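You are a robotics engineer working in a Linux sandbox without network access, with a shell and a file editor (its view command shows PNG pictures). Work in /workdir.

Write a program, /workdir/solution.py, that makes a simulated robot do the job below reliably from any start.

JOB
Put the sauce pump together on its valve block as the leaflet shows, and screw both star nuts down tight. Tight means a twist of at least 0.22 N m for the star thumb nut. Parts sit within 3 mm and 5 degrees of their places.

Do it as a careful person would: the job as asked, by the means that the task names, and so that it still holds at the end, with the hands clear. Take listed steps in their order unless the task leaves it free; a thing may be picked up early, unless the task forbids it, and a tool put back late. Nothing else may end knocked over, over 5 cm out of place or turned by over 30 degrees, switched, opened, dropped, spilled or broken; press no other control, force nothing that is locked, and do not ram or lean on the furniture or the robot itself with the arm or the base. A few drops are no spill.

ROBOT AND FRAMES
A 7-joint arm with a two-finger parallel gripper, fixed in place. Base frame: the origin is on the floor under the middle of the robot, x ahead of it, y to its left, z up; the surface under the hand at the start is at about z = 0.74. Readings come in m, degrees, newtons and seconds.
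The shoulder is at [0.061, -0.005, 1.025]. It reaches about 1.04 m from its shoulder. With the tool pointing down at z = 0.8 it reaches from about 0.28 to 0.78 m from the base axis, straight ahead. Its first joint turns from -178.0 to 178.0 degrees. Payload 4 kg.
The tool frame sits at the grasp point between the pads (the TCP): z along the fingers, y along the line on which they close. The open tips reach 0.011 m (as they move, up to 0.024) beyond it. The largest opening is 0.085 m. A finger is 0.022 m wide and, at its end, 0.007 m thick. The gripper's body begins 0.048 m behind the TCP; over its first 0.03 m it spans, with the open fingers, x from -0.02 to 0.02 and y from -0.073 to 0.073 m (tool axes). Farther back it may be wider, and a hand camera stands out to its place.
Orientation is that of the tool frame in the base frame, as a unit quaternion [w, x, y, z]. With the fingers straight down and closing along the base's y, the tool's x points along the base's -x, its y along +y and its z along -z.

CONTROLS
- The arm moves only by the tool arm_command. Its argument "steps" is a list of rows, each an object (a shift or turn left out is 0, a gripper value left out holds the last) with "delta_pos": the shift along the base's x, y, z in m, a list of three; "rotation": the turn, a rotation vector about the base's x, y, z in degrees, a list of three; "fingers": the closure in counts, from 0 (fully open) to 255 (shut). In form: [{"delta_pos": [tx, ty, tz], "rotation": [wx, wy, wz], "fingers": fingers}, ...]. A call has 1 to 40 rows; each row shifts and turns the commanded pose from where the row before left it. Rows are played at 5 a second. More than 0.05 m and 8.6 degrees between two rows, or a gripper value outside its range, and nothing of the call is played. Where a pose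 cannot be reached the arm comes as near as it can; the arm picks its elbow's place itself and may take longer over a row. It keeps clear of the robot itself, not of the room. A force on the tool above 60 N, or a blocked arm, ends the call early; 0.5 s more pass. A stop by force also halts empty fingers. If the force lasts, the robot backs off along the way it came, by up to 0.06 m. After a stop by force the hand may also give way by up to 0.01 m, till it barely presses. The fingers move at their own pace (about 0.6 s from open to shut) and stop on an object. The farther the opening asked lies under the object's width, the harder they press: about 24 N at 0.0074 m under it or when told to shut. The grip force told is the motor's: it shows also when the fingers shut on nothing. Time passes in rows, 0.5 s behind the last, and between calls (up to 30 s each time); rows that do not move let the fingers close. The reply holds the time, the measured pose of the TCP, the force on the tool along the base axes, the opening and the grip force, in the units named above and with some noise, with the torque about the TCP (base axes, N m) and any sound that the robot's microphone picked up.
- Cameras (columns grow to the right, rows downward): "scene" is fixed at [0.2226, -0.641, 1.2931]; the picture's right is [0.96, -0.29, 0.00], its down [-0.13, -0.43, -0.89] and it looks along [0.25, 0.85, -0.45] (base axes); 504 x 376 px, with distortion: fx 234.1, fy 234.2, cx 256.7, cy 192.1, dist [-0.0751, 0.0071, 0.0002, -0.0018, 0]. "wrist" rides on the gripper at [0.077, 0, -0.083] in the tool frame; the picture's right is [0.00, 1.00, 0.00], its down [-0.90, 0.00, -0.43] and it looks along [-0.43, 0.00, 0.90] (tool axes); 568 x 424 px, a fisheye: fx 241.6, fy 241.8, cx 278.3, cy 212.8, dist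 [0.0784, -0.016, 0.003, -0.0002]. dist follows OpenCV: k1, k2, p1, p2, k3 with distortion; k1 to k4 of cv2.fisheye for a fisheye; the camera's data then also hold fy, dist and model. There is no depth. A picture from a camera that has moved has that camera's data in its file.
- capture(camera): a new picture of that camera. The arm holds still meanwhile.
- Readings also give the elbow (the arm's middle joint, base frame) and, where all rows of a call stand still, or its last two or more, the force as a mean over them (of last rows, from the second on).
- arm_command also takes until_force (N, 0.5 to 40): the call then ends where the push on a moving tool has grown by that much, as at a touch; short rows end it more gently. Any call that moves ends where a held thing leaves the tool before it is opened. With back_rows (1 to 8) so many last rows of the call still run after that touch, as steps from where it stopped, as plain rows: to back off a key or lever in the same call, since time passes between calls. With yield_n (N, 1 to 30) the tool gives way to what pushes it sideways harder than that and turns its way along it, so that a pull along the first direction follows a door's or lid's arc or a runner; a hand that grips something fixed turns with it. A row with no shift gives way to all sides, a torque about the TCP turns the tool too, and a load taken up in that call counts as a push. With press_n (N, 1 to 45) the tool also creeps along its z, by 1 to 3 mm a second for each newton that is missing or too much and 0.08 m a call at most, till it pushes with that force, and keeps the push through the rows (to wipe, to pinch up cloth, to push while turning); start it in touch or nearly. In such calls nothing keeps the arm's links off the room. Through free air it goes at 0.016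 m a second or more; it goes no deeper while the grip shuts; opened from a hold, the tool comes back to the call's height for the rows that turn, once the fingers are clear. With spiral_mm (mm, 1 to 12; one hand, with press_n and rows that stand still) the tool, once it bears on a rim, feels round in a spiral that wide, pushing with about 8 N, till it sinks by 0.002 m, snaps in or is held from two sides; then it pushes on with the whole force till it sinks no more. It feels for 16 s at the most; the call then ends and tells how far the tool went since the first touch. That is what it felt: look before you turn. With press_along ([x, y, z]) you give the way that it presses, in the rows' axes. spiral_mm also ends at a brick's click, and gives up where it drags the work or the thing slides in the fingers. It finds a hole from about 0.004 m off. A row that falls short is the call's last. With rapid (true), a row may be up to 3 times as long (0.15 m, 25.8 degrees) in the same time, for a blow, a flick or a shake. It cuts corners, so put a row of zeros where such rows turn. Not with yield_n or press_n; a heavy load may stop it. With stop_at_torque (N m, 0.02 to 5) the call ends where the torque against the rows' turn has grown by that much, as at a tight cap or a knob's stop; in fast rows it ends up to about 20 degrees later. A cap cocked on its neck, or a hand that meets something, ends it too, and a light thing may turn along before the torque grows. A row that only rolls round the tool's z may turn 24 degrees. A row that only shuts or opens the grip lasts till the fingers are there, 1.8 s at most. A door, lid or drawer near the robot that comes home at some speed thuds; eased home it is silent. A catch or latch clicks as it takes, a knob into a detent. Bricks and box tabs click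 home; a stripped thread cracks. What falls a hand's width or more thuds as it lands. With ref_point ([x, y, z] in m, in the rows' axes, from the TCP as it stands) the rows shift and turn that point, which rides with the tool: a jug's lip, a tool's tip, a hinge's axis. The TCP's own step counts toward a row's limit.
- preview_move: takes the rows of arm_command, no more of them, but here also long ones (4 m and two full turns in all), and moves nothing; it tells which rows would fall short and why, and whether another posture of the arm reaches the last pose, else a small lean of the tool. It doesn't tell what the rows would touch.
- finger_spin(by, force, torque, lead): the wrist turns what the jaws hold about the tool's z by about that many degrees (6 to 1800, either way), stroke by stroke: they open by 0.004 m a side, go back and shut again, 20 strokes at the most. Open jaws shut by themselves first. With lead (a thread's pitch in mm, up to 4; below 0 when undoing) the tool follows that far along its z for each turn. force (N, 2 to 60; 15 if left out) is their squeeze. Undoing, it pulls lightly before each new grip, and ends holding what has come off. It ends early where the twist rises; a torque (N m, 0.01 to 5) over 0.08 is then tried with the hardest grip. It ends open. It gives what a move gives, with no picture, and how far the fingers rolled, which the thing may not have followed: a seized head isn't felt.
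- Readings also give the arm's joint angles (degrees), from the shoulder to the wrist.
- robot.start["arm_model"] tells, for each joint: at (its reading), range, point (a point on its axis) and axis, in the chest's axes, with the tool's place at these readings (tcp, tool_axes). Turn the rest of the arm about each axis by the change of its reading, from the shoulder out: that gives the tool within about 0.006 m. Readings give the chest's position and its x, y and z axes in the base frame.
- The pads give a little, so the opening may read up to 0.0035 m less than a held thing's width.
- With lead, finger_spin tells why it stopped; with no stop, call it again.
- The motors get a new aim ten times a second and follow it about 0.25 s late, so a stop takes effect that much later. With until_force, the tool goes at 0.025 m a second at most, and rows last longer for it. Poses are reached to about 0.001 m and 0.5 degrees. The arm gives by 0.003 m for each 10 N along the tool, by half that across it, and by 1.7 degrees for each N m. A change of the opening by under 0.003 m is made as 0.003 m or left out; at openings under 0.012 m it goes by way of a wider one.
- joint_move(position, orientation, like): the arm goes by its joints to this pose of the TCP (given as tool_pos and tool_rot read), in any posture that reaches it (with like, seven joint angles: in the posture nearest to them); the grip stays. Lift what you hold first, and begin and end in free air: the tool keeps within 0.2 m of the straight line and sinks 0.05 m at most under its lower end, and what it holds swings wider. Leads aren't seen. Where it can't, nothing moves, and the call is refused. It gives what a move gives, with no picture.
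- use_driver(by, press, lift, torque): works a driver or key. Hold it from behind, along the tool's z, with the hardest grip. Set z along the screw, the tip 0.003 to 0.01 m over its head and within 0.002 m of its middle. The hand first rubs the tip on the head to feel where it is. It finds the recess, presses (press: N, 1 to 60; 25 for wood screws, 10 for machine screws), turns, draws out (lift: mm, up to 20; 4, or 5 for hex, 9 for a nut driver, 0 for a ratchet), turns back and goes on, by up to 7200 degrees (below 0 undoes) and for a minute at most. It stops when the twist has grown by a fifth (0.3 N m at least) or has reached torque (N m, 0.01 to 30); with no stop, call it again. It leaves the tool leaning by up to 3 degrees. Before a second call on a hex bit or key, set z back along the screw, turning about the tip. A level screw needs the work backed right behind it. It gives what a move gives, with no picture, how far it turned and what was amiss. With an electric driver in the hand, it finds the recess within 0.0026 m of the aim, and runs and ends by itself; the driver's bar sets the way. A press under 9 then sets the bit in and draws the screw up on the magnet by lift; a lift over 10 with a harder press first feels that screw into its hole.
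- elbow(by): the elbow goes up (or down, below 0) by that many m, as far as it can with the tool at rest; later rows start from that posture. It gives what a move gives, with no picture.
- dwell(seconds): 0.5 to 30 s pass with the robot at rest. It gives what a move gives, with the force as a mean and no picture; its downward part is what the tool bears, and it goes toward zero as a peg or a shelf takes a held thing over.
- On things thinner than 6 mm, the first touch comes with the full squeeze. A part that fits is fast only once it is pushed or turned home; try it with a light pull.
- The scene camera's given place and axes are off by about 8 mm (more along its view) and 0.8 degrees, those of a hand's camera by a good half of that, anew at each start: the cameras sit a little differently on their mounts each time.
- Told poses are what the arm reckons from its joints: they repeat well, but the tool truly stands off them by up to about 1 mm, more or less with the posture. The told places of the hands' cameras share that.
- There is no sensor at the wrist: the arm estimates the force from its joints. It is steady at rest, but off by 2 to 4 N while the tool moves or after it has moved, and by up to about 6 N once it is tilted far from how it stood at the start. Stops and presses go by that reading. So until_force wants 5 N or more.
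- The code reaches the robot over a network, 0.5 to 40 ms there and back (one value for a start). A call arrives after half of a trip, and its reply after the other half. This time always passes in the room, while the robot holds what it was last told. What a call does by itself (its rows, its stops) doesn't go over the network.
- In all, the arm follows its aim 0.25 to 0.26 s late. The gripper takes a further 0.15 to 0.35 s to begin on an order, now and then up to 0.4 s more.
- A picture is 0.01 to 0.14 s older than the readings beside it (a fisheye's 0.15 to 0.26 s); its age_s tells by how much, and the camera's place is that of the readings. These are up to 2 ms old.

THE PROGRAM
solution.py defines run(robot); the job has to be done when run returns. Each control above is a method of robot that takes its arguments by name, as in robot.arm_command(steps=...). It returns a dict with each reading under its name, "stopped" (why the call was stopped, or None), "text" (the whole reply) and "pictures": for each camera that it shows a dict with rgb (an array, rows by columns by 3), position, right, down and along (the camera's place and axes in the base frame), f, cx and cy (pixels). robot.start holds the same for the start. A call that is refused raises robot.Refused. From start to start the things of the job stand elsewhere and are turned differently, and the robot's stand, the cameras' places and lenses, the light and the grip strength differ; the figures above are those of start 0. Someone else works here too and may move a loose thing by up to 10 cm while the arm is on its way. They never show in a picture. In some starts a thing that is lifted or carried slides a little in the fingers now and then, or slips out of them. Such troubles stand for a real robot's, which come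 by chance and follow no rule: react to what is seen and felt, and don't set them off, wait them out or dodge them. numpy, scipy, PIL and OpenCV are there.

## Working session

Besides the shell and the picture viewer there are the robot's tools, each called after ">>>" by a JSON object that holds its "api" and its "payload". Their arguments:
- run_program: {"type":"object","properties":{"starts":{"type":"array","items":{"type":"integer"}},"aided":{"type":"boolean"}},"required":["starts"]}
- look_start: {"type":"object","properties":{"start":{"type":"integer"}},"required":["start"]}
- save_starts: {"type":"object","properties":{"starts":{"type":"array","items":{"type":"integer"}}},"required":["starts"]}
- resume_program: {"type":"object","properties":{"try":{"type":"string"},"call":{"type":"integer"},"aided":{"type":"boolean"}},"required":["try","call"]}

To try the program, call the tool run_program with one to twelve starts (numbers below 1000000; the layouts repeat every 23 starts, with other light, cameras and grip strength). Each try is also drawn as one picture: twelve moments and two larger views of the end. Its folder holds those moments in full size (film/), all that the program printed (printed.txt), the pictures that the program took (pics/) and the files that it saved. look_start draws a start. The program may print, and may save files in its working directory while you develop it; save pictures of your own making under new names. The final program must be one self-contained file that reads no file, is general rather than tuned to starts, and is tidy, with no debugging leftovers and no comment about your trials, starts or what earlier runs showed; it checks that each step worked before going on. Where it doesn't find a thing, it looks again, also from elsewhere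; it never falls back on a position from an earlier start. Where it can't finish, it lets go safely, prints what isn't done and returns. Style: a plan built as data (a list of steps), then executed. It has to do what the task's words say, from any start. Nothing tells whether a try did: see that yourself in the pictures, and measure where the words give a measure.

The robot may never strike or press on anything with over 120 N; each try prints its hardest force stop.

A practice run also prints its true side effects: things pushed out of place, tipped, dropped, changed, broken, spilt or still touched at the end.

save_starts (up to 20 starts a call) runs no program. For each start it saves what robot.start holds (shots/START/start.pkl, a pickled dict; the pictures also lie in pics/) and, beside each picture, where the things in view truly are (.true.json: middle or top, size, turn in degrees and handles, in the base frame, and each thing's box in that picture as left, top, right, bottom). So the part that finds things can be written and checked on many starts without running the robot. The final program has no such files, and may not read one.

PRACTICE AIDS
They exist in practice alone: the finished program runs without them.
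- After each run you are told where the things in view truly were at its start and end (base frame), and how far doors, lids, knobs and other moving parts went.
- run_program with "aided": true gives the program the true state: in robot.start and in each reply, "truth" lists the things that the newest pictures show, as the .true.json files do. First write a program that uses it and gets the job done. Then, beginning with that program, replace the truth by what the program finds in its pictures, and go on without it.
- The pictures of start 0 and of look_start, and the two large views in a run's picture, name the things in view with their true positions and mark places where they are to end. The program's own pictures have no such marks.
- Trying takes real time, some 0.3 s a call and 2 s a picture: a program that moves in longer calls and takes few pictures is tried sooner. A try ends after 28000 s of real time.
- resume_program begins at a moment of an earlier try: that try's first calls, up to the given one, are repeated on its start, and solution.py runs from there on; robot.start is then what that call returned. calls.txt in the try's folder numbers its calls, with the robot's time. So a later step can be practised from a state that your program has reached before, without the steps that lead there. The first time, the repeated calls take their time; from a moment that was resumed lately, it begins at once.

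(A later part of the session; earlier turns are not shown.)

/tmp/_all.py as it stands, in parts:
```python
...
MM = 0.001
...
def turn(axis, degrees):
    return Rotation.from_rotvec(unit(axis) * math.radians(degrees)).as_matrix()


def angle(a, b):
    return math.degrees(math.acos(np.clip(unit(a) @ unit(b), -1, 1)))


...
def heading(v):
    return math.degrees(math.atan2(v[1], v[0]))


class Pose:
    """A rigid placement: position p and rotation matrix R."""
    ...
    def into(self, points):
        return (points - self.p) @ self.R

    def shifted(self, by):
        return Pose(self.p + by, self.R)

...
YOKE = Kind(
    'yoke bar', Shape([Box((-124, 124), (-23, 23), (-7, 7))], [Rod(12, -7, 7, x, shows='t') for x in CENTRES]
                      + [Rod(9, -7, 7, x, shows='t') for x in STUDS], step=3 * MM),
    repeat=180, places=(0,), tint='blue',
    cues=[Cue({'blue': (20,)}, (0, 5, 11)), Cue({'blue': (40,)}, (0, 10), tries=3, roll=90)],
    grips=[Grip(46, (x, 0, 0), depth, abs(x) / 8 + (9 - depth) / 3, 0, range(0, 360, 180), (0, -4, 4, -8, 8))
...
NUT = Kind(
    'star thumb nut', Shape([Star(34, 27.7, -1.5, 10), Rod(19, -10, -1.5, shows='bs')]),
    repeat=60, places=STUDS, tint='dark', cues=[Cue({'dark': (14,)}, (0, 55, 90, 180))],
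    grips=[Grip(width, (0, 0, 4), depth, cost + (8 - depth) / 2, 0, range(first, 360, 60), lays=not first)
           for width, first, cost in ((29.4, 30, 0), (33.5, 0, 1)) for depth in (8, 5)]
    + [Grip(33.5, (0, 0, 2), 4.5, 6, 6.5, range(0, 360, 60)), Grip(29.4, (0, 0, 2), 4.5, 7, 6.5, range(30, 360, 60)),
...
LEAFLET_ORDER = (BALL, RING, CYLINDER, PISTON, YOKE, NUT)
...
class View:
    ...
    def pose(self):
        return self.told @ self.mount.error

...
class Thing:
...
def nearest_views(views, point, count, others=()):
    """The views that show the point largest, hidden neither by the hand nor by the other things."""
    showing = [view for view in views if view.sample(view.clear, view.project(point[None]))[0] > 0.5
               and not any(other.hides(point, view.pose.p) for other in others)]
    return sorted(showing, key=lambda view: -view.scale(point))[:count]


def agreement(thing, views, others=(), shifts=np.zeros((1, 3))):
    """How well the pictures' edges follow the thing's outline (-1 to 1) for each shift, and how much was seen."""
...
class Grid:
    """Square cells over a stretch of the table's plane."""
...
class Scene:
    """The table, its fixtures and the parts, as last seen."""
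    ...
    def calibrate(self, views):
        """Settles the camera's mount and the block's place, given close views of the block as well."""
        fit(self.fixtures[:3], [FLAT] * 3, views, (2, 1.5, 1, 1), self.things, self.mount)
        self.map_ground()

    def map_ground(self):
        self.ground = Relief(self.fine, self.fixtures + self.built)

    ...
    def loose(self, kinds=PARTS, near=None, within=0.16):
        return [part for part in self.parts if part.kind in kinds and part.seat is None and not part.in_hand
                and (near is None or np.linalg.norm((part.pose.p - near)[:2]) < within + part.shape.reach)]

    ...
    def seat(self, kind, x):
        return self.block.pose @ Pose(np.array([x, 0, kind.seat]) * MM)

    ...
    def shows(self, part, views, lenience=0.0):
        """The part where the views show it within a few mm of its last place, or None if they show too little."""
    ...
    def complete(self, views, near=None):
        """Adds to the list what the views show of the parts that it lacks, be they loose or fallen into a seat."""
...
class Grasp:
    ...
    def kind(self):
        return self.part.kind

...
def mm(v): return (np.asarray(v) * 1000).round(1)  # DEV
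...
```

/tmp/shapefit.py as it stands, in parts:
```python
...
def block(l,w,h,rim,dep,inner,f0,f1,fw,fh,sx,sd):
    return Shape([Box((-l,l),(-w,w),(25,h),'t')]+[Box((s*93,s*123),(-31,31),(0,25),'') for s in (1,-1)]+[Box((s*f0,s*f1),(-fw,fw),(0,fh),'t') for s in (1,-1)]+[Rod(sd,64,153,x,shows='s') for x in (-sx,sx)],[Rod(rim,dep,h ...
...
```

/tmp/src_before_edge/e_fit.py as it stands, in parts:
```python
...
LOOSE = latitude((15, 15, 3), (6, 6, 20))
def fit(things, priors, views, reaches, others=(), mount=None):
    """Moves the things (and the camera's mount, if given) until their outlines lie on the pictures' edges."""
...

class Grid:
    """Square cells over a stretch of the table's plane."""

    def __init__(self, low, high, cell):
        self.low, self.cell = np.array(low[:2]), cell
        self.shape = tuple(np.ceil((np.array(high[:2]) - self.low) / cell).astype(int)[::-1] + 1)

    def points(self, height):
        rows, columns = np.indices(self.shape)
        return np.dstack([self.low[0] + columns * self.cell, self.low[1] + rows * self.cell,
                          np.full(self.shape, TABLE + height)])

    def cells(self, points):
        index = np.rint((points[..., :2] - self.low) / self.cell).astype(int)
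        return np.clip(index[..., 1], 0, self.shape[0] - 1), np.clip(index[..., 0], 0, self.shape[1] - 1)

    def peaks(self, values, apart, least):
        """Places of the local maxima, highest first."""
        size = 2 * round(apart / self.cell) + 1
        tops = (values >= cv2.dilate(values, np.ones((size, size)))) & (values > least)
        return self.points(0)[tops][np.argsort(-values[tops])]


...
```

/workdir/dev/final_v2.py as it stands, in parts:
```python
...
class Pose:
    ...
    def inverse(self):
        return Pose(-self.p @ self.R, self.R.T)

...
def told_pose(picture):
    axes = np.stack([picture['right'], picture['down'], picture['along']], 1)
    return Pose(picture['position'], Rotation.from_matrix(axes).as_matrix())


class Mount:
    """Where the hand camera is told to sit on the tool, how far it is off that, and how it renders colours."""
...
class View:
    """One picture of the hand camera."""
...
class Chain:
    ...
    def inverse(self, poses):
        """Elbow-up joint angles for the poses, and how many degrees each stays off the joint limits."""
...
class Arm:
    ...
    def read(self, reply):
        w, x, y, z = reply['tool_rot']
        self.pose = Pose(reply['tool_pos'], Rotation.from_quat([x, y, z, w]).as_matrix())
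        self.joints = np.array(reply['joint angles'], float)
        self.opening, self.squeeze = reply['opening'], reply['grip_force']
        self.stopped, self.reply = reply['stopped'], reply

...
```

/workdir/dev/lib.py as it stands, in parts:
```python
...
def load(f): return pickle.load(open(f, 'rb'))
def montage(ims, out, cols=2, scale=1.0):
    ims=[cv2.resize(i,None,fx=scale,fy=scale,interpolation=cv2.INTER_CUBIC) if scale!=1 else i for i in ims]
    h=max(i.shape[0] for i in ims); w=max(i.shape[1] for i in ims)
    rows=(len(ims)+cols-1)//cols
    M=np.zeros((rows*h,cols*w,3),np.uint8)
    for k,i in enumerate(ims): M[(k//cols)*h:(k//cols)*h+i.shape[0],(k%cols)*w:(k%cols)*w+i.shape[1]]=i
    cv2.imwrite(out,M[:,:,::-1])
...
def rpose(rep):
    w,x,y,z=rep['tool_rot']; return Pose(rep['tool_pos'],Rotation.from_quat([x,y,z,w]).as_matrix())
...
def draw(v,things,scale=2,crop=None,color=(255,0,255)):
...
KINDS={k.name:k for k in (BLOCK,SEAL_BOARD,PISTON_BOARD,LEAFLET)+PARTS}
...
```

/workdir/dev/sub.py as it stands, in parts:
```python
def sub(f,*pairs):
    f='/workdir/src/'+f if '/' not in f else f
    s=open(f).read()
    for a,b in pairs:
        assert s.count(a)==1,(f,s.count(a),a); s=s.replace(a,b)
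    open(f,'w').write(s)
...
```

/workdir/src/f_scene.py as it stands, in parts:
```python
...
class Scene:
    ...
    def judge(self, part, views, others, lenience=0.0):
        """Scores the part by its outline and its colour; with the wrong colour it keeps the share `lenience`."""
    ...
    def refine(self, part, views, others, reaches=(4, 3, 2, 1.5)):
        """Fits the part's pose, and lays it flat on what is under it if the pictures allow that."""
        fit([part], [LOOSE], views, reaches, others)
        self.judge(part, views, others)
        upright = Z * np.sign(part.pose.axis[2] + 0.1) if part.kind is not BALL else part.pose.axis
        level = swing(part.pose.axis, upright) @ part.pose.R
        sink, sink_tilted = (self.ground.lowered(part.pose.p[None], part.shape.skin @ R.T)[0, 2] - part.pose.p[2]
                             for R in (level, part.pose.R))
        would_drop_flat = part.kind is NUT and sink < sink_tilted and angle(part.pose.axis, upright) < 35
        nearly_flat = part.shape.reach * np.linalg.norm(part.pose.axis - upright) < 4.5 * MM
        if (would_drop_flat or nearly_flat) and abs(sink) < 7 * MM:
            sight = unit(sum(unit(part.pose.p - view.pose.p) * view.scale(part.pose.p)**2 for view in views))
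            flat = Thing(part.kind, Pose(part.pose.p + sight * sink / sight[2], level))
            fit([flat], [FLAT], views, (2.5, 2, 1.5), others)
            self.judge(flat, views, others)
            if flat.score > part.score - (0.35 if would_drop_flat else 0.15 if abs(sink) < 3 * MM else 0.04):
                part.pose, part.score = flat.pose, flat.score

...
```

```bash
cd /workdir; python3 - <<'E'
import cv2,numpy as np,glob,json
for d in ('runs/048_start127','runs/047_start124'):
    L=[l.split() for l in open(d+'/calls.txt')]
    fs=sorted(glob.glob(d+'/pics/*_wrist.png')); caps=[l for l in L if l[3]=='capture']
    fs=fs[-len(caps):]
    sp=[l for l in L if l[3]=='finger_spin'][0]
    print(d,len(fs),len(caps),sp)
    sel=[(c,f) for c,f in zip(caps,fs) if int(c[0])<int(sp[0])][-24:]
    ims=[]
    for c,f in sel:
        im=cv2.resize(cv2.imread(f),None,fx=.45,fy=.45); cv2.putText(im,c[1],(4,16),0,.55,(0,255,255),2); ims.append(im)
    cv2.imwrite('view/%s.png'%d[-3:],np.vstack([np.hstack(ims[k:k+6]) for k in range(0,24,6)]))
E
```

```text
runs/048_start127 159 159 ['401', '751.9', 's', 'finger_spin']
runs/047_start124 165 165 ['421', '738.8', 's', 'finger_spin']
```

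View /workdir/view/127.png

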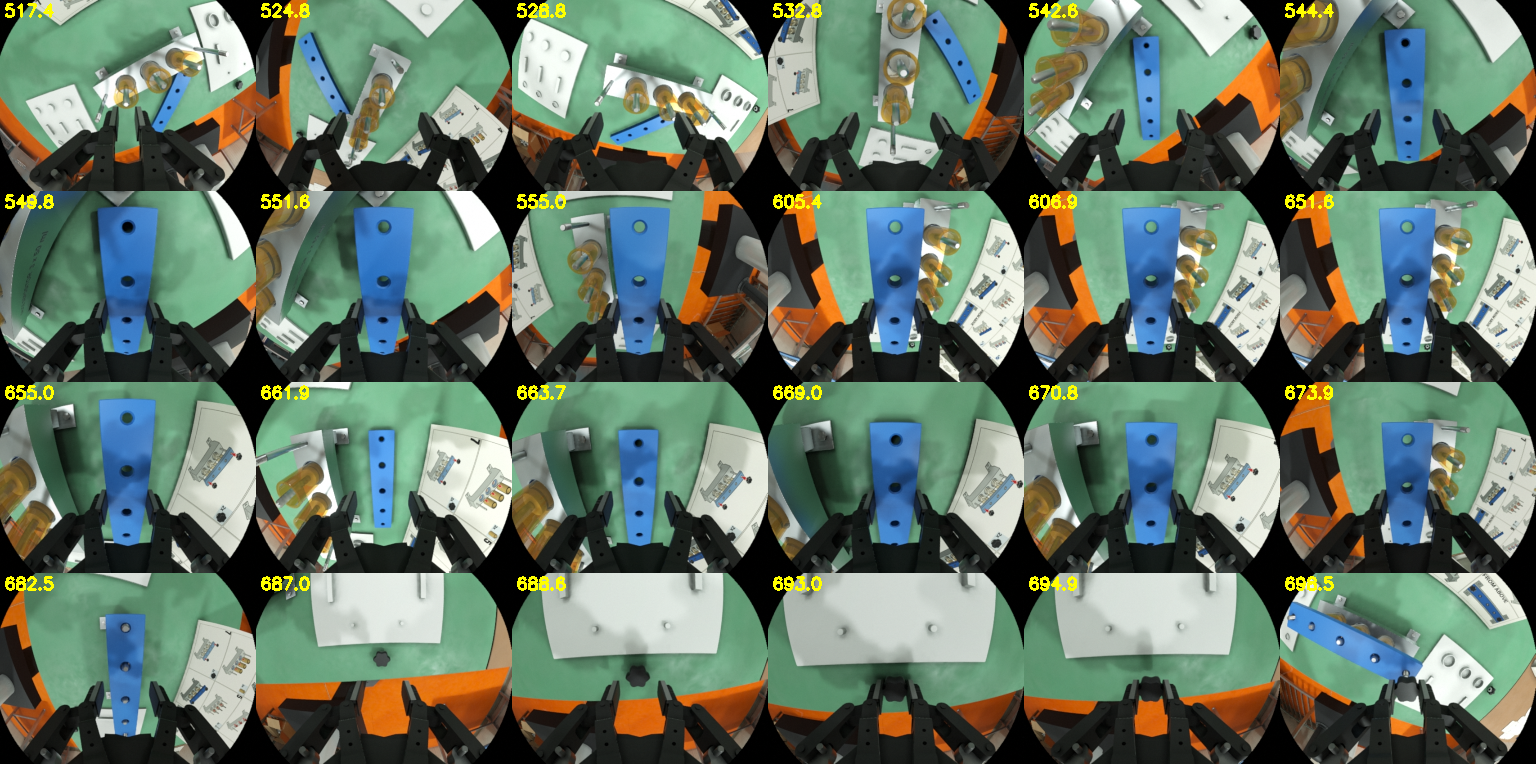

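View /workdir/view/124.png

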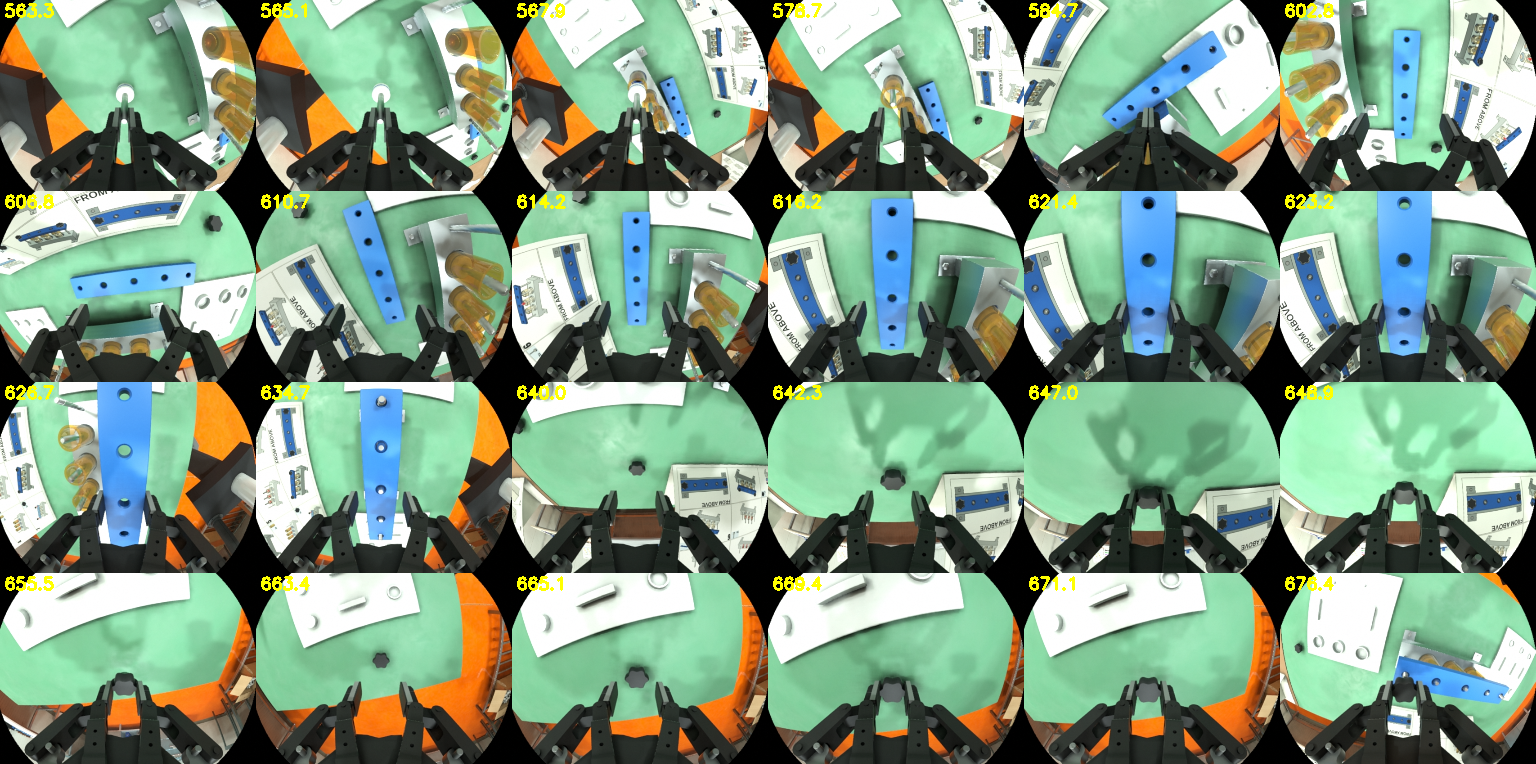

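```bash
cd /workdir && cat dev/mkres2.py; awk '$2>540 && $2<685' runs/048_start127/calls.txt | tr '\n' ';'; ls runs/048_start127/film; cat dev/wrap.py
```

```text
# mkres2.py START TESTFILE : solution.py for a resume, with a bare Fitter made from the saved start
exec(open('/workdir/dev/lib.py').read())
st=dict(load('/workdir/shots/%s/start.pkl'%sys.argv[1])); st.pop('truth',None)
st['pictures']={'wrist':{k:v for k,v in st['pictures']['wrist'].items() if k!='rgb'}}
def plain(x):
    if isinstance(x,np.ndarray): return x.tolist()
    if isinstance(x,dict): return {k:plain(v) for k,v in x.items()}
    if isinstance(x,(list,tuple)): return [plain(v) for v in x]
    if isinstance(x,np.generic): return x.item()
    return x
code='''
STATE=%r
def run(robot):
    np.set_printoptions(suppress=True, precision=4, linewidth=200)
    class R0: start=STATE
    f=Fitter(R0); f.arm.robot=robot
    f.arm.call('dwell',seconds=0.5); f.arm.aim=f.arm.pose
    test(f)
'''%(plain(st),)
open('/workdir/solution.py','w').write(_src+code+open(sys.argv[2]).read())
322 542.5 s arm_command;323 542.6 s capture;324 544.4 s arm_command;325 544.4 s capture;326 545.6 s arm_command;327 547.8 s arm_command;328 549.8 s arm_command;329 549.8 s capture;330 551.6 s arm_command;331 551.6 s capture;332 554.9 s arm_command;333 555.0 s capture;334 556.5 s arm_command;335 557.6 s arm_command;336 558.8 s arm_command;337 560.1 s arm_command;338 561.0 s arm_command;339 578.2 s arm_command;340 579.3 s arm_command;341 596.5 s arm_command;342 597.6 s arm_command;343 598.4 s arm_command;344 605.3 s arm_command;345 605.4 s capture;346 606.9 s arm_command;347 606.9 s capture;348 608.2 s arm_command;349 609.1 s arm_command;350 610.3 s arm_command;351 611.8 s arm_command;352 612.9 s arm_command;353 630.0 s arm_command;354 631.0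 s arm_command;355 648.2 s arm_command;356 649.3 s arm_command;357 650.0 s arm_command;358 651.6 s arm_command;359 651.6 s capture;360 654.9 s arm_command;361 655.0 s capture;362 656.0 s arm_command;363 657.8 s arm_command;364 659.0 s arm_command;365 660.3 s arm_command;366 661.9 s arm_command;367 661.9 s capture;368 663.7 s arm_command;369 663.7 s capture;370 665.1 s arm_command;371 667.2 s arm_command;372 668.9 s arm_command;373 669.0 s capture;374 670.7 s arm_command;375 670.8 s capture;376 673.9 s arm_command;377 673.9 s capture;378 675.3 s arm_command;379 676.4 s arm_command;380 677.5 s arm_command;381 679.9 s arm_command;382 681.1 s arm_command;383 682.4 s arm_command;384 682.5 s capture;00_0s.png
01_31s.png
02_108s.png
03_138s.png
04_197s.png
05_246s.png
06_346s.png
07_428s.png
08_609s.png
09_795s.png
10_1170s.png
11_1263s.png


# ---- development wrapper (not part of the final program)
import pickle as _pickle, sys as _sys, time as _time, traceback as _tb
class _Recorder:
    def __init__(s, robot):
        s._r = robot; s.start = robot.start; s.Refused = robot.Refused; s._f = open('rec.pkl', 'wb'); s.n = 0; s.t0 = _time.time(); s.spent = {}
        s._save('start', {}, robot.start)
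    def _save(s, name, kw, rep):
        rep = dict(rep)
        if rep.get('pictures'):
            rep['pictures'] = {k: {**v, 'rgb': cv2.imencode('.png', v['rgb'])[1]} for k, v in rep['pictures'].items() if k == 'wrist'}
        _pickle.dump((name, kw, rep), s._f); s._f.flush()
    def __getattr__(s, name):
        def call(**kw):
            t = _time.time(); s.n += 1
            try: rep = getattr(s._r, name)(**kw)
            except s.Refused as e:
                s._save(name, kw, {'refused': str(e)}); raise
            s.spent[name] = s.spent.get(name, 0) + _time.time() - t
            s._save(name, kw, rep)
            if rep.get('time_s', 0) > 2400: raise RuntimeError('dev time cap')
            return rep
        return call
_run = run
def run(robot):
    global REC
    out = _sys.stdout; _sys.stdout = open('log.txt', 'w', buffering=1)
    np.set_printoptions(suppress=True, precision=4, linewidth=200)
    REC = _Recorder(robot)
    try: _run(REC)
    except Exception:
        print(_tb.format_exc()); print('CRASH', _tb.format_exc()[-300:], file=out)
    print('real %.0f cpu %.0f' % (_time.time() - REC.t0, _time.process_time()), {k: round(v) for k, v in REC.spent.items()}, 't0 %.0f' % REC.t0)
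    _sys.stdout.close(); _sys.stdout = out
```

```bash
cd /workdir && cat > solution.py <<'E'
def run(robot):
    s=robot.start
    print({k:s[k] for k in ('tool_pos','tool_rot','ft_force','wrist_torque','opening','grip_force','text')})
    r=robot.capture(camera='wrist'); r=robot.capture(camera='scene')
    for t in r.get('truth') or []: print(t['name'],t['centre'],t.get('tilt'),{k:v for k,v in t.items() if 'turn' in k or 'yaw' in k})
E
```

```text
(no output)
```

>>> {"api": "resume_program", "payload": {"try": "048_start127", "call": 338, "aided": true}}

```text
start 127: the program ran to its end; ended at 561 s after 2 calls; force stops 0; side effects: pump yoke is still touched; picture: runs/049_start127/film.png
truly, at the start (base frame, m): seal ring middle [0.52, 0.49, 0.76], turned 74.0 degrees; pump cylinder middle [0.636, 0.075, 0.775], turned 67.0 degrees; piston middle [0.652, -0.035, 0.784], turned 148.0 degrees; valve ball middle [0.452, 0.471, 0.759], turned 11.0 degrees; seal ring middle [0.499, 0.418, 0.76], turned 74.0 degrees; pump cylinder middle [0.573, 0.586, 0.759], turned -20.0 degrees; piston middle [0.405, -0.247, 0.792], turned -173.0 degrees; seal ring middle [0.479, 0.346, 0.76], turned 74.0 degrees; pump cylinder middle [0.428, 0.21, 0.775], turned -119.0 degrees; piston middle [0.497, -0.036, 0.758], turned 172.0 degrees; yoke bar middle [0.401, 0.061, 0.747], turned 134.0 degrees; star thumb nut middle [0.574, -0.388, 0.755], turned 0.0 degrees; star thumb nut middle [0.332, -0.225, 0.75], turned -124.0 degrees; seal drain board middle [0.511, 0.415, 0.749], turned -106.0 degrees
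truly, at the end (base frame, m): pump cylinder middle [0.544, 0.07, 0.833], turned 68.0 degrees; pump cylinder middle [0.545, 0.127, 0.833], turned 14.0 degrees; pump cylinder middle [0.544, 0.012, 0.833], turned -148.0 degrees; yoke bar middle [0.545, 0.09, 0.898], turned 90.0 degrees; star thumb nut middle [0.574, -0.388, 0.755], turned 0.0 degrees; star thumb nut middle [0.332, -0.225, 0.75], turned -124.0 degrees; leaflet middle [0.834, -0.016, 0.873], turned -94.0 degrees; piston drain board middle [0.493, -0.227, 0.75], turned -93.0 degrees; seal drain board middle [0.511, 0.415, 0.749], turned -106.0 degrees
{'tool_pos': [0.5468, 0.0654, 0.918], 'tool_rot': [0.029, -0.704, 0.706, 0.073], 'ft_force': [-0.2, 0.7, -1.5], 'wrist_torque': [0.05, -0.01, -0.03], 'opening': 0.0458, 'grip_force': 32.9, 'text': "time_s: 561.0\ntool_pos: [0.5468, 0.0654, 0.918]\ntool_rot: [0.029, -0.704, 0.706, 0.073]\nft_force: [-0.2, 0.7, -1.5]\nwrist_torque: [0.05, -0.01, -0.03]\nopening: 0.0458\ngrip_force: 32.9\njoint angles: [19.2, 34.9, 27.9, 86.4, -25.4, 68.5, -74.5]\nelbow: [0.2919, 0.074, 1.3681]\njoints allow a turn about the tool's z of: [130.0, -320.0]\nchest position: [-0.0001, 0.0001, 1.0249]\nchest axes: [[1.0, 0.0, 0.0], [0.0, 1.0, 0.0], [0.0, 0.0, 1.0]]\nstopped in row 2: the force on the tool changed by as much as was asked; the commanded pose now lies on the row's line, as far along as the tool got"}
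pump cylinder [0.544, 0.07, 0.833] 0 {'yaw': 68.0}
pump cylinder [0.545, 0.127, 0.833] 180 {'yaw': 14.0}
pump cylinder [0.544, 0.012, 0.833] 0 {'yaw': -148.0}
yoke bar [0.545, 0.09, 0.898] 5 {'yaw': 90.0}
star thumb nut [0.574, -0.388, 0.755] 90 {'yaw': 0.0}
star thumb nut [0.332, -0.225, 0.75] 0 {'yaw': -124.0}
leaflet [0.834, -0.016, 0.873] 0 {'yaw': -94.0}
piston drain board [0.493, -0.227, 0.75] 0 {'yaw': -93.0}
seal drain board [0.511, 0.415, 0.749] 0 {'yaw': -106.0}
```

>>> {"api": "save_starts", "payload": {"starts": [127]}}

```text
shots/127: start.pkl, pics/000_scene.true.json, pics/000_wrist.true.json
```

```bash
cd /workdir && cp dev/final_v2.py solution.py && cat >> dev/lib.py <<'E'
def final_views(d,start,openings={}):
    """views of an unaided final run, by time; needs shots/START/start.pkl"""
    st=load('/workdir/shots/%d/start.pkl'%start); mount=Mount(rpose(st).inverse()@told_pose(st['pictures']['wrist']))
    caps=[l.split() for l in open(d+'/calls.txt') if 'capture' in l]; fs=sorted(glob.glob(d+'/pics/*_wrist.png'))[-len(caps):]
    def get(t,opening=0.0853):
        k=int(np.argmin([abs(float(c[1])-t) for c in caps])); f=fs[k]; p=json.load(open(f[:-3]+'json')); p['rgb']=cv2.imread(f)[:,:,::-1]
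        v=View(p,mount,told_pose(p)@mount.told.inverse(),opening); v.t=float(caps[k][1]); return v
    return st,mount,[float(c[1]) for c in caps],get
E
cat > /tmp/t.py <<'E'
exec(open('/workdir/dev/lib.py').read())
st,mount,T,get=final_views('runs/048_start127',127)
print(T[:30])
E
python3 /tmp/t.py
```

```text
[0.0, 5.4, 7.7, 10.1, 12.4, 14.8, 17.1, 24.3, 26.4, 28.6, 30.7, 32.9, 41.4, 44.8, 48.2, 51.4, 93.5, 97.5, 101.5, 108.1, 110.0, 115.2, 117.0, 120.0, 124.7, 129.4, 131.3, 136.1, 137.9, 142.7]
```

```bash
cd /workdir && cat > /tmp/t.py <<'E'
exec(open('/workdir/dev/lib.py').read())
st,mount,T,get=final_views('runs/048_start127',127)
V=[get(t) for t in T[:12]]; C=[get(t) for t in T[12:16]]
sc=Scene(V,mount); sc.calibrate(V+C); sc.complete(V+C)
print(sc.block.pose.p,heading(sc.block.pose.R[:,0]))
for p in sc.loose(): print(p.kind.name,p.pose.p,round(p.score,2),round(angle(p.pose.axis,Z)),round(heading(p.pose.R[:,0])))
pickle.dump(((mount.error.p,mount.error.R),sc.outline,[(t.kind.name,t.pose.p,t.pose.R) for t in sc.fixtures+sc.parts]),open('dev/scenes/127.pkl','wb'))
print([t for t in T if 500<t<560])
E
python3 /tmp/t.py
```

```text
[0.5449 0.0697 0.74  ] 89.8935293307379
yoke bar [0.4003 0.0609 0.747 ] 0.9 0 134
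valve ball [0.6568 0.1624 0.751 ] 0.92 0 0
valve ball [0.4508 0.47   0.759 ] 0.91 0 0
valve ball [0.6145 0.412  0.7589] 0.9 0 0
seal ring [0.4781 0.3454 0.7605] 0.85 0 0
seal ring [0.4983 0.4169 0.7605] 0.83 0 0
seal ring [0.5183 0.4893 0.7605] 0.82 0 0
pump cylinder [0.636  0.0743 0.775 ] 0.82 0 139
pump cylinder [0.4284 0.2103 0.775 ] 0.77 0 0
pump cylinder [0.5719 0.5858 0.7583] 0.75 89 71
star thumb nut [ 0.3309 -0.2258  0.75  ] 0.68 0 26
star thumb nut [ 0.5727 -0.3924  0.75  ] 0.33 0 -3
piston [ 0.6517 -0.0363  0.7845] 0.75 0 0
piston [ 0.4959 -0.0366  0.7541] 0.7 93 -95
piston [ 0.4045 -0.2476  0.7925] 0.54 0 0
[502.3, 504.1, 506.8, 517.4, 524.8, 528.8, 532.8, 542.6, 544.4, 549.8, 551.6, 555.0]
```

```bash
cd /workdir && cat > /tmp/t127.py <<'E'
exec(open('/workdir/dev/lib.py').read())
st,mount,T,get=final_views('runs/048_start127',127)
e,o,TT=load('dev/scenes/127.pkl'); mount.error=Pose(*e)
sc=Scene.__new__(Scene); sc.mount=mount; sc.outline=o; TT=[Thing(KINDS[n],Pose(p,R)) for n,p,R in TT]
low,high=o.min(0),o.max(0); sc.plan,sc.fine=Grid(low-.03,high+.03,4*MM),Grid(low-.3,high+.3,2*MM)
sc.block,sc.fixtures=TT[0],TT[:4]
sc.parts=[Thing(k,sc.seat(k,x),0.7,seat=x) for k in LEAFLET_ORDER[:4] for x in k.places]+[p for p in TT[4:] if p.kind is NUT]; sc.map_ground()
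def d(p): return '%s yaw %.1f tilt %.1f score %.2f'%(mm(p.pose.p),heading(p.pose.R[:,0]),angle(p.pose.axis,Z),p.score)
E
cat > /tmp/t.py <<'E'
exec(open('/tmp/t127.py').read())
W=[get(t) for t in (524.8,528.8,532.8)]
sc.complete(W,get(517.4).tool.p)
y=sc.loose([YOKE])[0]; print(d(y)); ims=[draw(v,[y],1) for v in W]
for t in (542.6,544.4):
    v=get(t,0.064); f=sc.shows(y,[v],0.6); print(t,d(f)); y.pose,y.views=f.pose,f.views; ims.append(draw(v,[y],1))
v=get(549.8,0.046); ims.append(draw(v,[y],1)); print(mm(v.tool.into(y.pose.p)))
for dx in range(-30,31,4):
    print(dx,round(agreement(Thing(YOKE,y.pose.shifted(dx*MM*y.pose.R[:,0])),[v],sc.things)[0][0],2),end='; ')
montage(ims,'view/a.png',3,0.9)
E
python3 /tmp/t.py
```

```text
[413.4  41.4 742.7] yaw 130.8 tilt 4.1 score 0.63
542.6 [417.   42.1 745.4] yaw 132.2 tilt 3.4 score 0.38
544.4 [415.1  46.4 747.6] yaw 134.2 tilt 0.5 score 0.58
[-1.4 -0.1 20.1]
-30 0.68; -26 0.61; -22 0.62; -18 0.61; -14 0.63; -10 0.65; -6 0.55; -2 0.56; 2 0.58; 6 0.59; 10 0.52; 14 0.53; 18 0.82; 22 0.63; 26 0.49; 30 0.57; 
```

View /workdir/view/a.png

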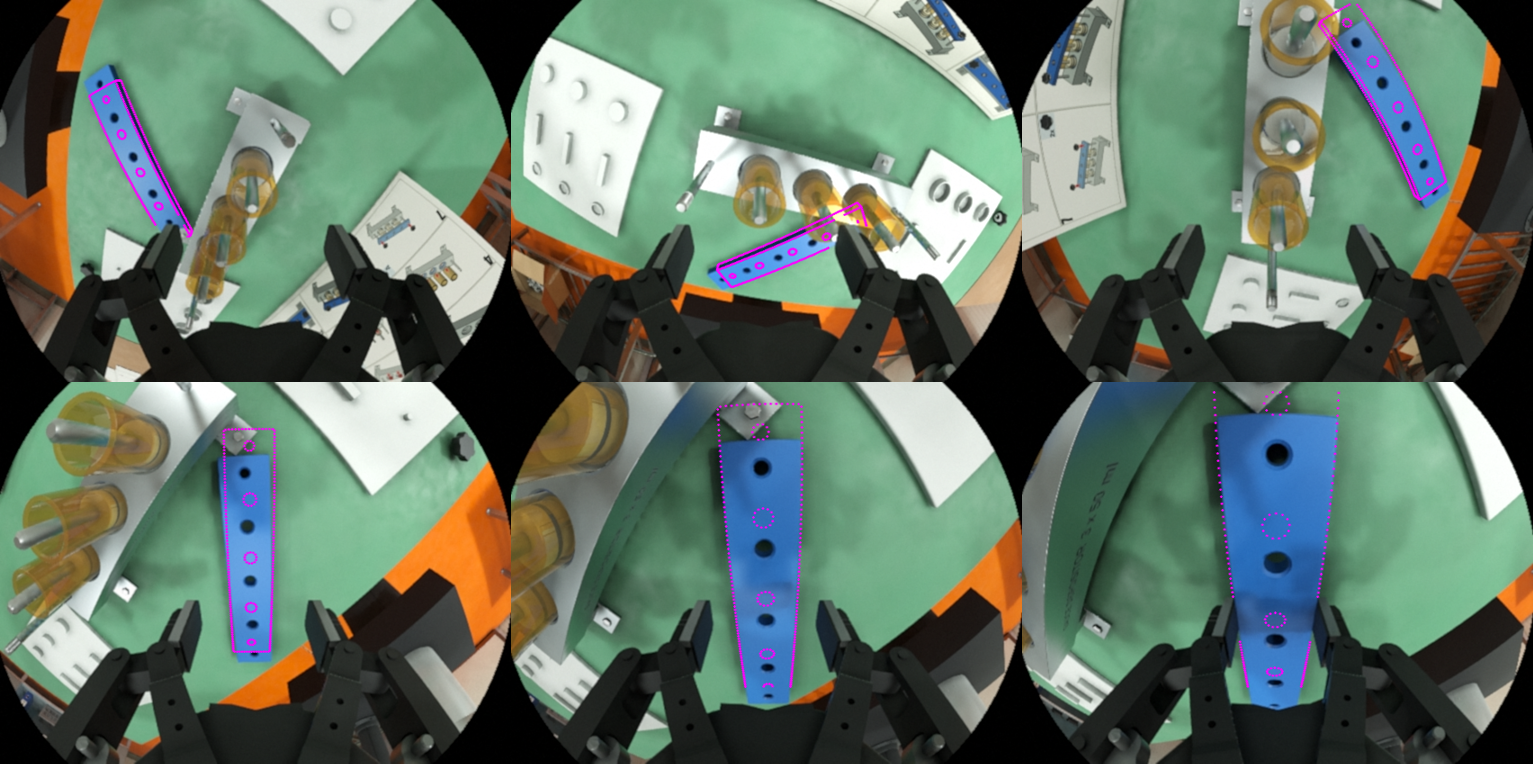

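```bash
cd /workdir && cat > /tmp/t.py <<'E'
exec(open('/tmp/t127.py').read())
tr=[(a,b,c) for a,b,c in zip(T,T[1:],T[2:]) if 3.7<b-a<4.3 and 3.7<c-b<4.3]
print(tr)
y0=[p for p in TT if p.kind is YOKE][0]; ims=[]
V=[get(t) for t in T[:12]]+[get(t) for t in T[12:16]]
for ts in tr:
    if ts[0]>520: break
    W=[get(t) for t in ts]; place=W[1].tool.p
    y=Thing(YOKE,y0.pose,0.9,nearest_views(V,y0.pose.p+0.02*Z,5,sc.fixtures)); 
    f=sc.shows(y,W); print(ts,place,np.linalg.norm((place-y.pose.p)[:2]),f and d(f))
    if np.linalg.norm((place-y.pose.p)[:2])<0.3: ims+=[draw(v,[f or y],1) for v in W]
if ims: montage(ims,'view/a.png',3,0.9)
E
python3 /tmp/t.py
```

```text
[(93.5, 97.5, 101.5), (423.6, 427.7, 431.7), (524.8, 528.8, 532.8), (791.0, 795.0, 799.0)]
(93.5, 97.5, 101.5) [ 0.5741 -0.3935  0.8504] 0.4864795228093671 [400.3  60.9 747. ] yaw 134.3 tilt 0.0 score 0.74
(423.6, 427.7, 431.7) [0.6615 0.0809 0.8499] 0.26204029479284413 [400.3  60.9 747. ] yaw 134.3 tilt 0.0 score 0.28
```

View /workdir/view/a.png

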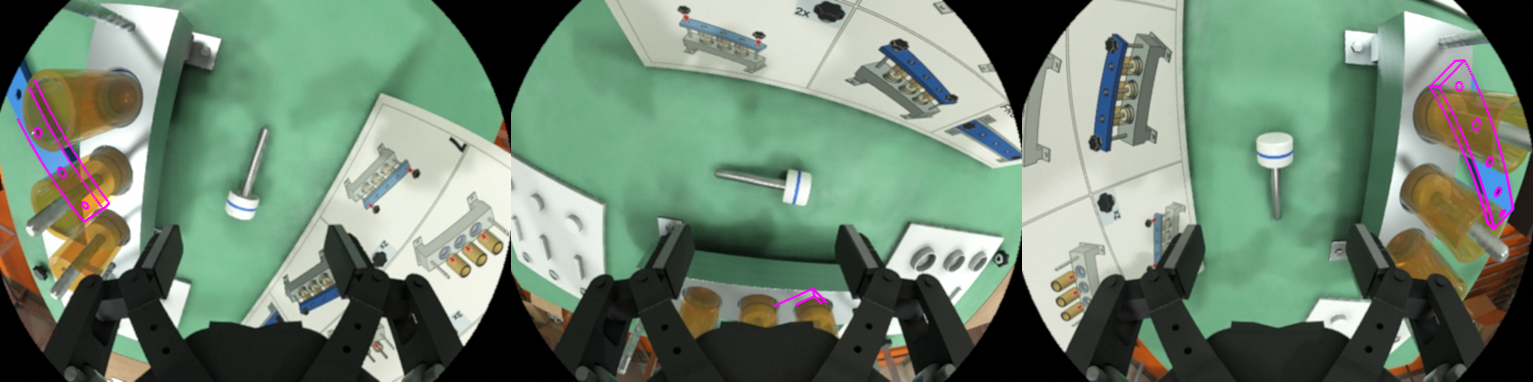

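```bash
cd /workdir && python3 - <<'E'
import sys; sys.path.insert(0,'/workdir/dev')
from sub import sub
sub('e_fit.py',
("""class Grid:
""","""def slide(thing, views, others, span):
    \"\"\"Moves a long thing along its length to where it fits best, which its long edges don't tell.\"\"\"
    poses = [thing.pose.shifted(step * MM * thing.pose.R[:, 0]) for step in range(-span, span + 1, 2)]
    thing.pose = max(poses, key=lambda pose: agreement(Thing(thing.kind, pose), views, others)[0][0])


class Grid:
"""))
sub('f_scene.py',
("""        fit([part], [LOOSE], views, reaches, others)
        self.judge(part, views, others)
        upright""","""        fit([part], [LOOSE], views, reaches, others)
        self.judge(part, views, others)
        if part.kind is YOKE and 0.25 < part.score < 0.8:
            slide(part, views, others, 60)
            fit([part], [LOOSE], views, reaches, others)
            self.judge(part, views, others)
        upright"""))
E
cat > /tmp/t.py <<'E'
exec(open('/tmp/t127.py').read())
W=[get(t) for t in (524.8,528.8,532.8)]
t0=time.time(); sc.complete(W,get(517.4).tool.p); print(time.time()-t0)
y=sc.loose([YOKE])[0]; print(d(y))
for t in (542.6,544.4):
    v=get(t,0.064); t0=time.time(); f=sc.shows(y,[v],0.6); print(t,d(f),time.time()-t0); y.pose,y.views=f.pose,f.views
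# from the wrong pose
y.pose=Pose(np.array([413.4,41.4,742.7])*MM,turn(Z,130.8)@turn(Y,-4)); y.views=W
for t in (542.6,544.4):
    v=get(t,0.064); t0=time.time(); f=sc.shows(y,[v],0.6); print(t,d(f),time.time()-t0); y.pose,y.views=f.pose,f.views
E
python3 /tmp/t.py
```

```text
5.386420011520386
[400.1  60.7 747. ] yaw 134.4 tilt 0.0 score 0.93
542.6 [400.3  60.9 747.1] yaw 134.4 tilt 0.0 score 0.96 0.3377854824066162
544.4 [400.7  61.  747.1] yaw 134.4 tilt 0.0 score 0.97 0.34352898597717285
542.6 [400.3  60.9 747.1] yaw 134.4 tilt 0.0 score 0.96 1.5298893451690674
544.4 [400.7  61.  747.1] yaw 134.4 tilt 0.0 score 0.97 0.3596327304840088
```

```bash
cd /workdir && python3 - <<'E'
import glob
for d in sorted(glob.glob('runs/031_*')+glob.glob('runs/04[78]_*')):
    L=[l.split() for l in open(d+'/calls.txt')]
    t=[float(l[1]) for l in L]
    sp=[(L[k][0],t[k],round(t[k]-t[k-1])) for k in range(1,len(L)) if L[k][3]=='arm_command' and t[k]-t[k-1]>3.2 and L[k+1 if k+1<len(L) else k][3]=='arm_command' and L[k-1][3]=='arm_command' and t[k-1]-t[k-2]<1.4 and L[k-2][3]=='arm_command']
    print(d[5:],len(L),'spins',sum(l[3]=='finger_spin' for l in L),'joint',sum(l[3]=='joint_move' for l in L),sp)
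E
grep -c spiral runs/02[0-9]_*/log.txt runs/030_*/log.txt | grep -v ":0"
```

```text
031_start100 317 spins 0 joint 0 [('206', 279.8, 4), ('225', 303.9, 4), ('244', 327.0, 4)]
031_start101 374 spins 10 joint 0 [('206', 274.7, 4), ('225', 297.4, 4), ('244', 321.5, 4)]
031_start102 355 spins 10 joint 0 [('204', 282.8, 4), ('223', 307.1, 4), ('242', 332.7, 4)]
031_start103 428 spins 10 joint 0 [('222', 315.2, 4), ('241', 339.4, 4), ('299', 468.8, 5)]
031_start97 342 spins 10 joint 0 [('202', 265.3, 5), ('222', 289.9, 5), ('241', 313.8, 4)]
031_start98 421 spins 10 joint 0 [('226', 306.3, 4), ('245', 328.8, 4), ('303', 445.6, 4)]
031_start99 392 spins 10 joint 0 [('240', 365.6, 4), ('259', 391.8, 5), ('278', 415.1, 4)]
047_start119 375 spins 10 joint 0 [('202', 282.7, 5), ('221', 307.4, 4), ('278', 430.4, 5)]
047_start120 340 spins 10 joint 0 [('185', 270.7, 17), ('205', 296.2, 5), ('224', 319.7, 5), ('243', 343.7, 4)]
047_start121 375 spins 10 joint 0 [('202', 290.0, 4), ('221', 313.0, 4), ('278', 430.7, 5)]
047_start122 389 spins 10 joint 0 [('237', 379.7, 4), ('256', 405.9, 4), ('275', 429.4, 4)]
047_start123 349 spins 10 joint 0 [('206', 294.4, 5), ('225', 318.8, 4), ('244', 342.4, 5)]
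047_start124 495 spins 10 joint 0 [('259', 390.4, 4), ('311', 501.1, 4), ('353', 575.6, 4)]
047_start125 354 spins 10 joint 0 [('202', 293.5, 4), ('221', 318.8, 4), ('240', 344.1, 4)]
048_start126 427 spins 10 joint 0 [('220', 318.2, 4), ('239', 342.3, 4), ('297', 478.3, 4)]
048_start127 498 spins 10 joint 0 [('234', 361.9, 4), ('253', 388.3, 4), ('310', 514.4, 4), ('339', 578.2, 17), ('341', 596.5, 17), ('353', 630.0, 17), ('355', 648.2, 17)]
048_start128 386 spins 10 joint 0 [('218', 317.1, 4), ('237', 342.3, 4), ('256', 367.6, 4)]
048_start129 358 spins 10 joint 0 [('206', 286.3, 4), ('225', 310.2, 4), ('244', 335.4, 4)]
048_start130 394 spins 10 joint 0 [('202', 277.1, 4), ('221', 302.5, 5), ('223', 320.7, 17), ('281', 436.7, 4)]
048_start131 375 spins 10 joint 0 [('224', 324.4, 5), ('243', 348.8, 4), ('262', 376.6, 5)]
048_start132 365 spins 10 joint 0 [('230', 333.7, 4), ('249', 358.4, 5), ('268', 382.0, 4)]
runs/021_start50/log.txt:1
runs/029_start85/log.txt:1
runs/029_start89/log.txt:2
```

```bash
cd /workdir && grep -B3 -A3 spiral runs/029_start85/log.txt runs/029_start89/log.txt | cut -d/ -f3- | cut -c1-200
```

```text
log.txt- 396.3    stop lag 3.5 stopped in row 2: the force on the tool changed by as much as was asked; the commanded pose now lies on the row's line, as far along as the tool got [-0.6, 1.1, -1.2]
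log.txt- 396.3    left -0.5 -0.2 3.7/0.2 0.1 -0.2 | [-0.6, 1.1, -1.2] [0.04, 0.1, 0.18]
log.txt- 405.8    stop lag 0.0 stopped in row 2: it sank and bears again, or is held from two sides; the commanded pose is now the measured one [-1.3, -0.6, 0.5]
log.txt: 405.8    spiral -0.2 0.8 -0.5/-1.6 0.7 0.3 | stopped in row 2: it sank and bears again, or is held from two sides; the commanded pose is now the measured one
log.txt- 406.5    left -0.6
log.txt- 409.3    sighting 0.88 861 -0.1 -0.0 -0.6/0.3 -0.0 0.1 | TRUE -1.0 -0.1 -0.1 tilt 0 (0)
log.txt- 409.3 grasp star thumb nut [ 635.3 -113.2  750. ] tilt 0 cost 0.1 slant 0 grip 0 open 47
--
log.txt- 354.1    stop lag 1.1 stopped in row 8: the force on the tool changed by as much as was asked; the commanded pose now lies on the row's line, as far along as the tool got [0.0, 1.0, -2.2]
log.txt- 355.1    stop lag 1.1 stopped in row 2: the force on the tool changed by as much as was asked; the commanded pose now lies on the row's line, as far along as the tool got [0.1, 1.1, -2.6]
log.txt- 355.1    left 0.4 0.3 4.8/0.0 0.1 0.0 | [0.1, 1.1, -2.6] [-0.22, 0.0, -0.27]
log.txt: 372.3    spiral -0.1 -0.5 4.5/-0.2 0.1 0.8 | None
log.txt- 373.4    stop lag 0.5 stopped in row 2: the force on the tool changed by as much as was asked; the commanded pose now lies on the row's line, as far along as the tool got [-0.5, 1.2, 0.0]
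log.txt- 373.4    left 4.5
log.txt: 390.5    spiral 0.0 0.8 3.7/0.0 0.3 1.4 | None
log.txt- 391.6    stop lag 0.6 stopped in row 2: the force on the tool changed by as much as was asked; the commanded pose now lies on the row's line, as far along as the tool got [0.6, 0.6, 0.9]
log.txt- 391.6    left 3.6
log.txt- 392.4 seat yoke bar cost 1.8 drop 0.0
```

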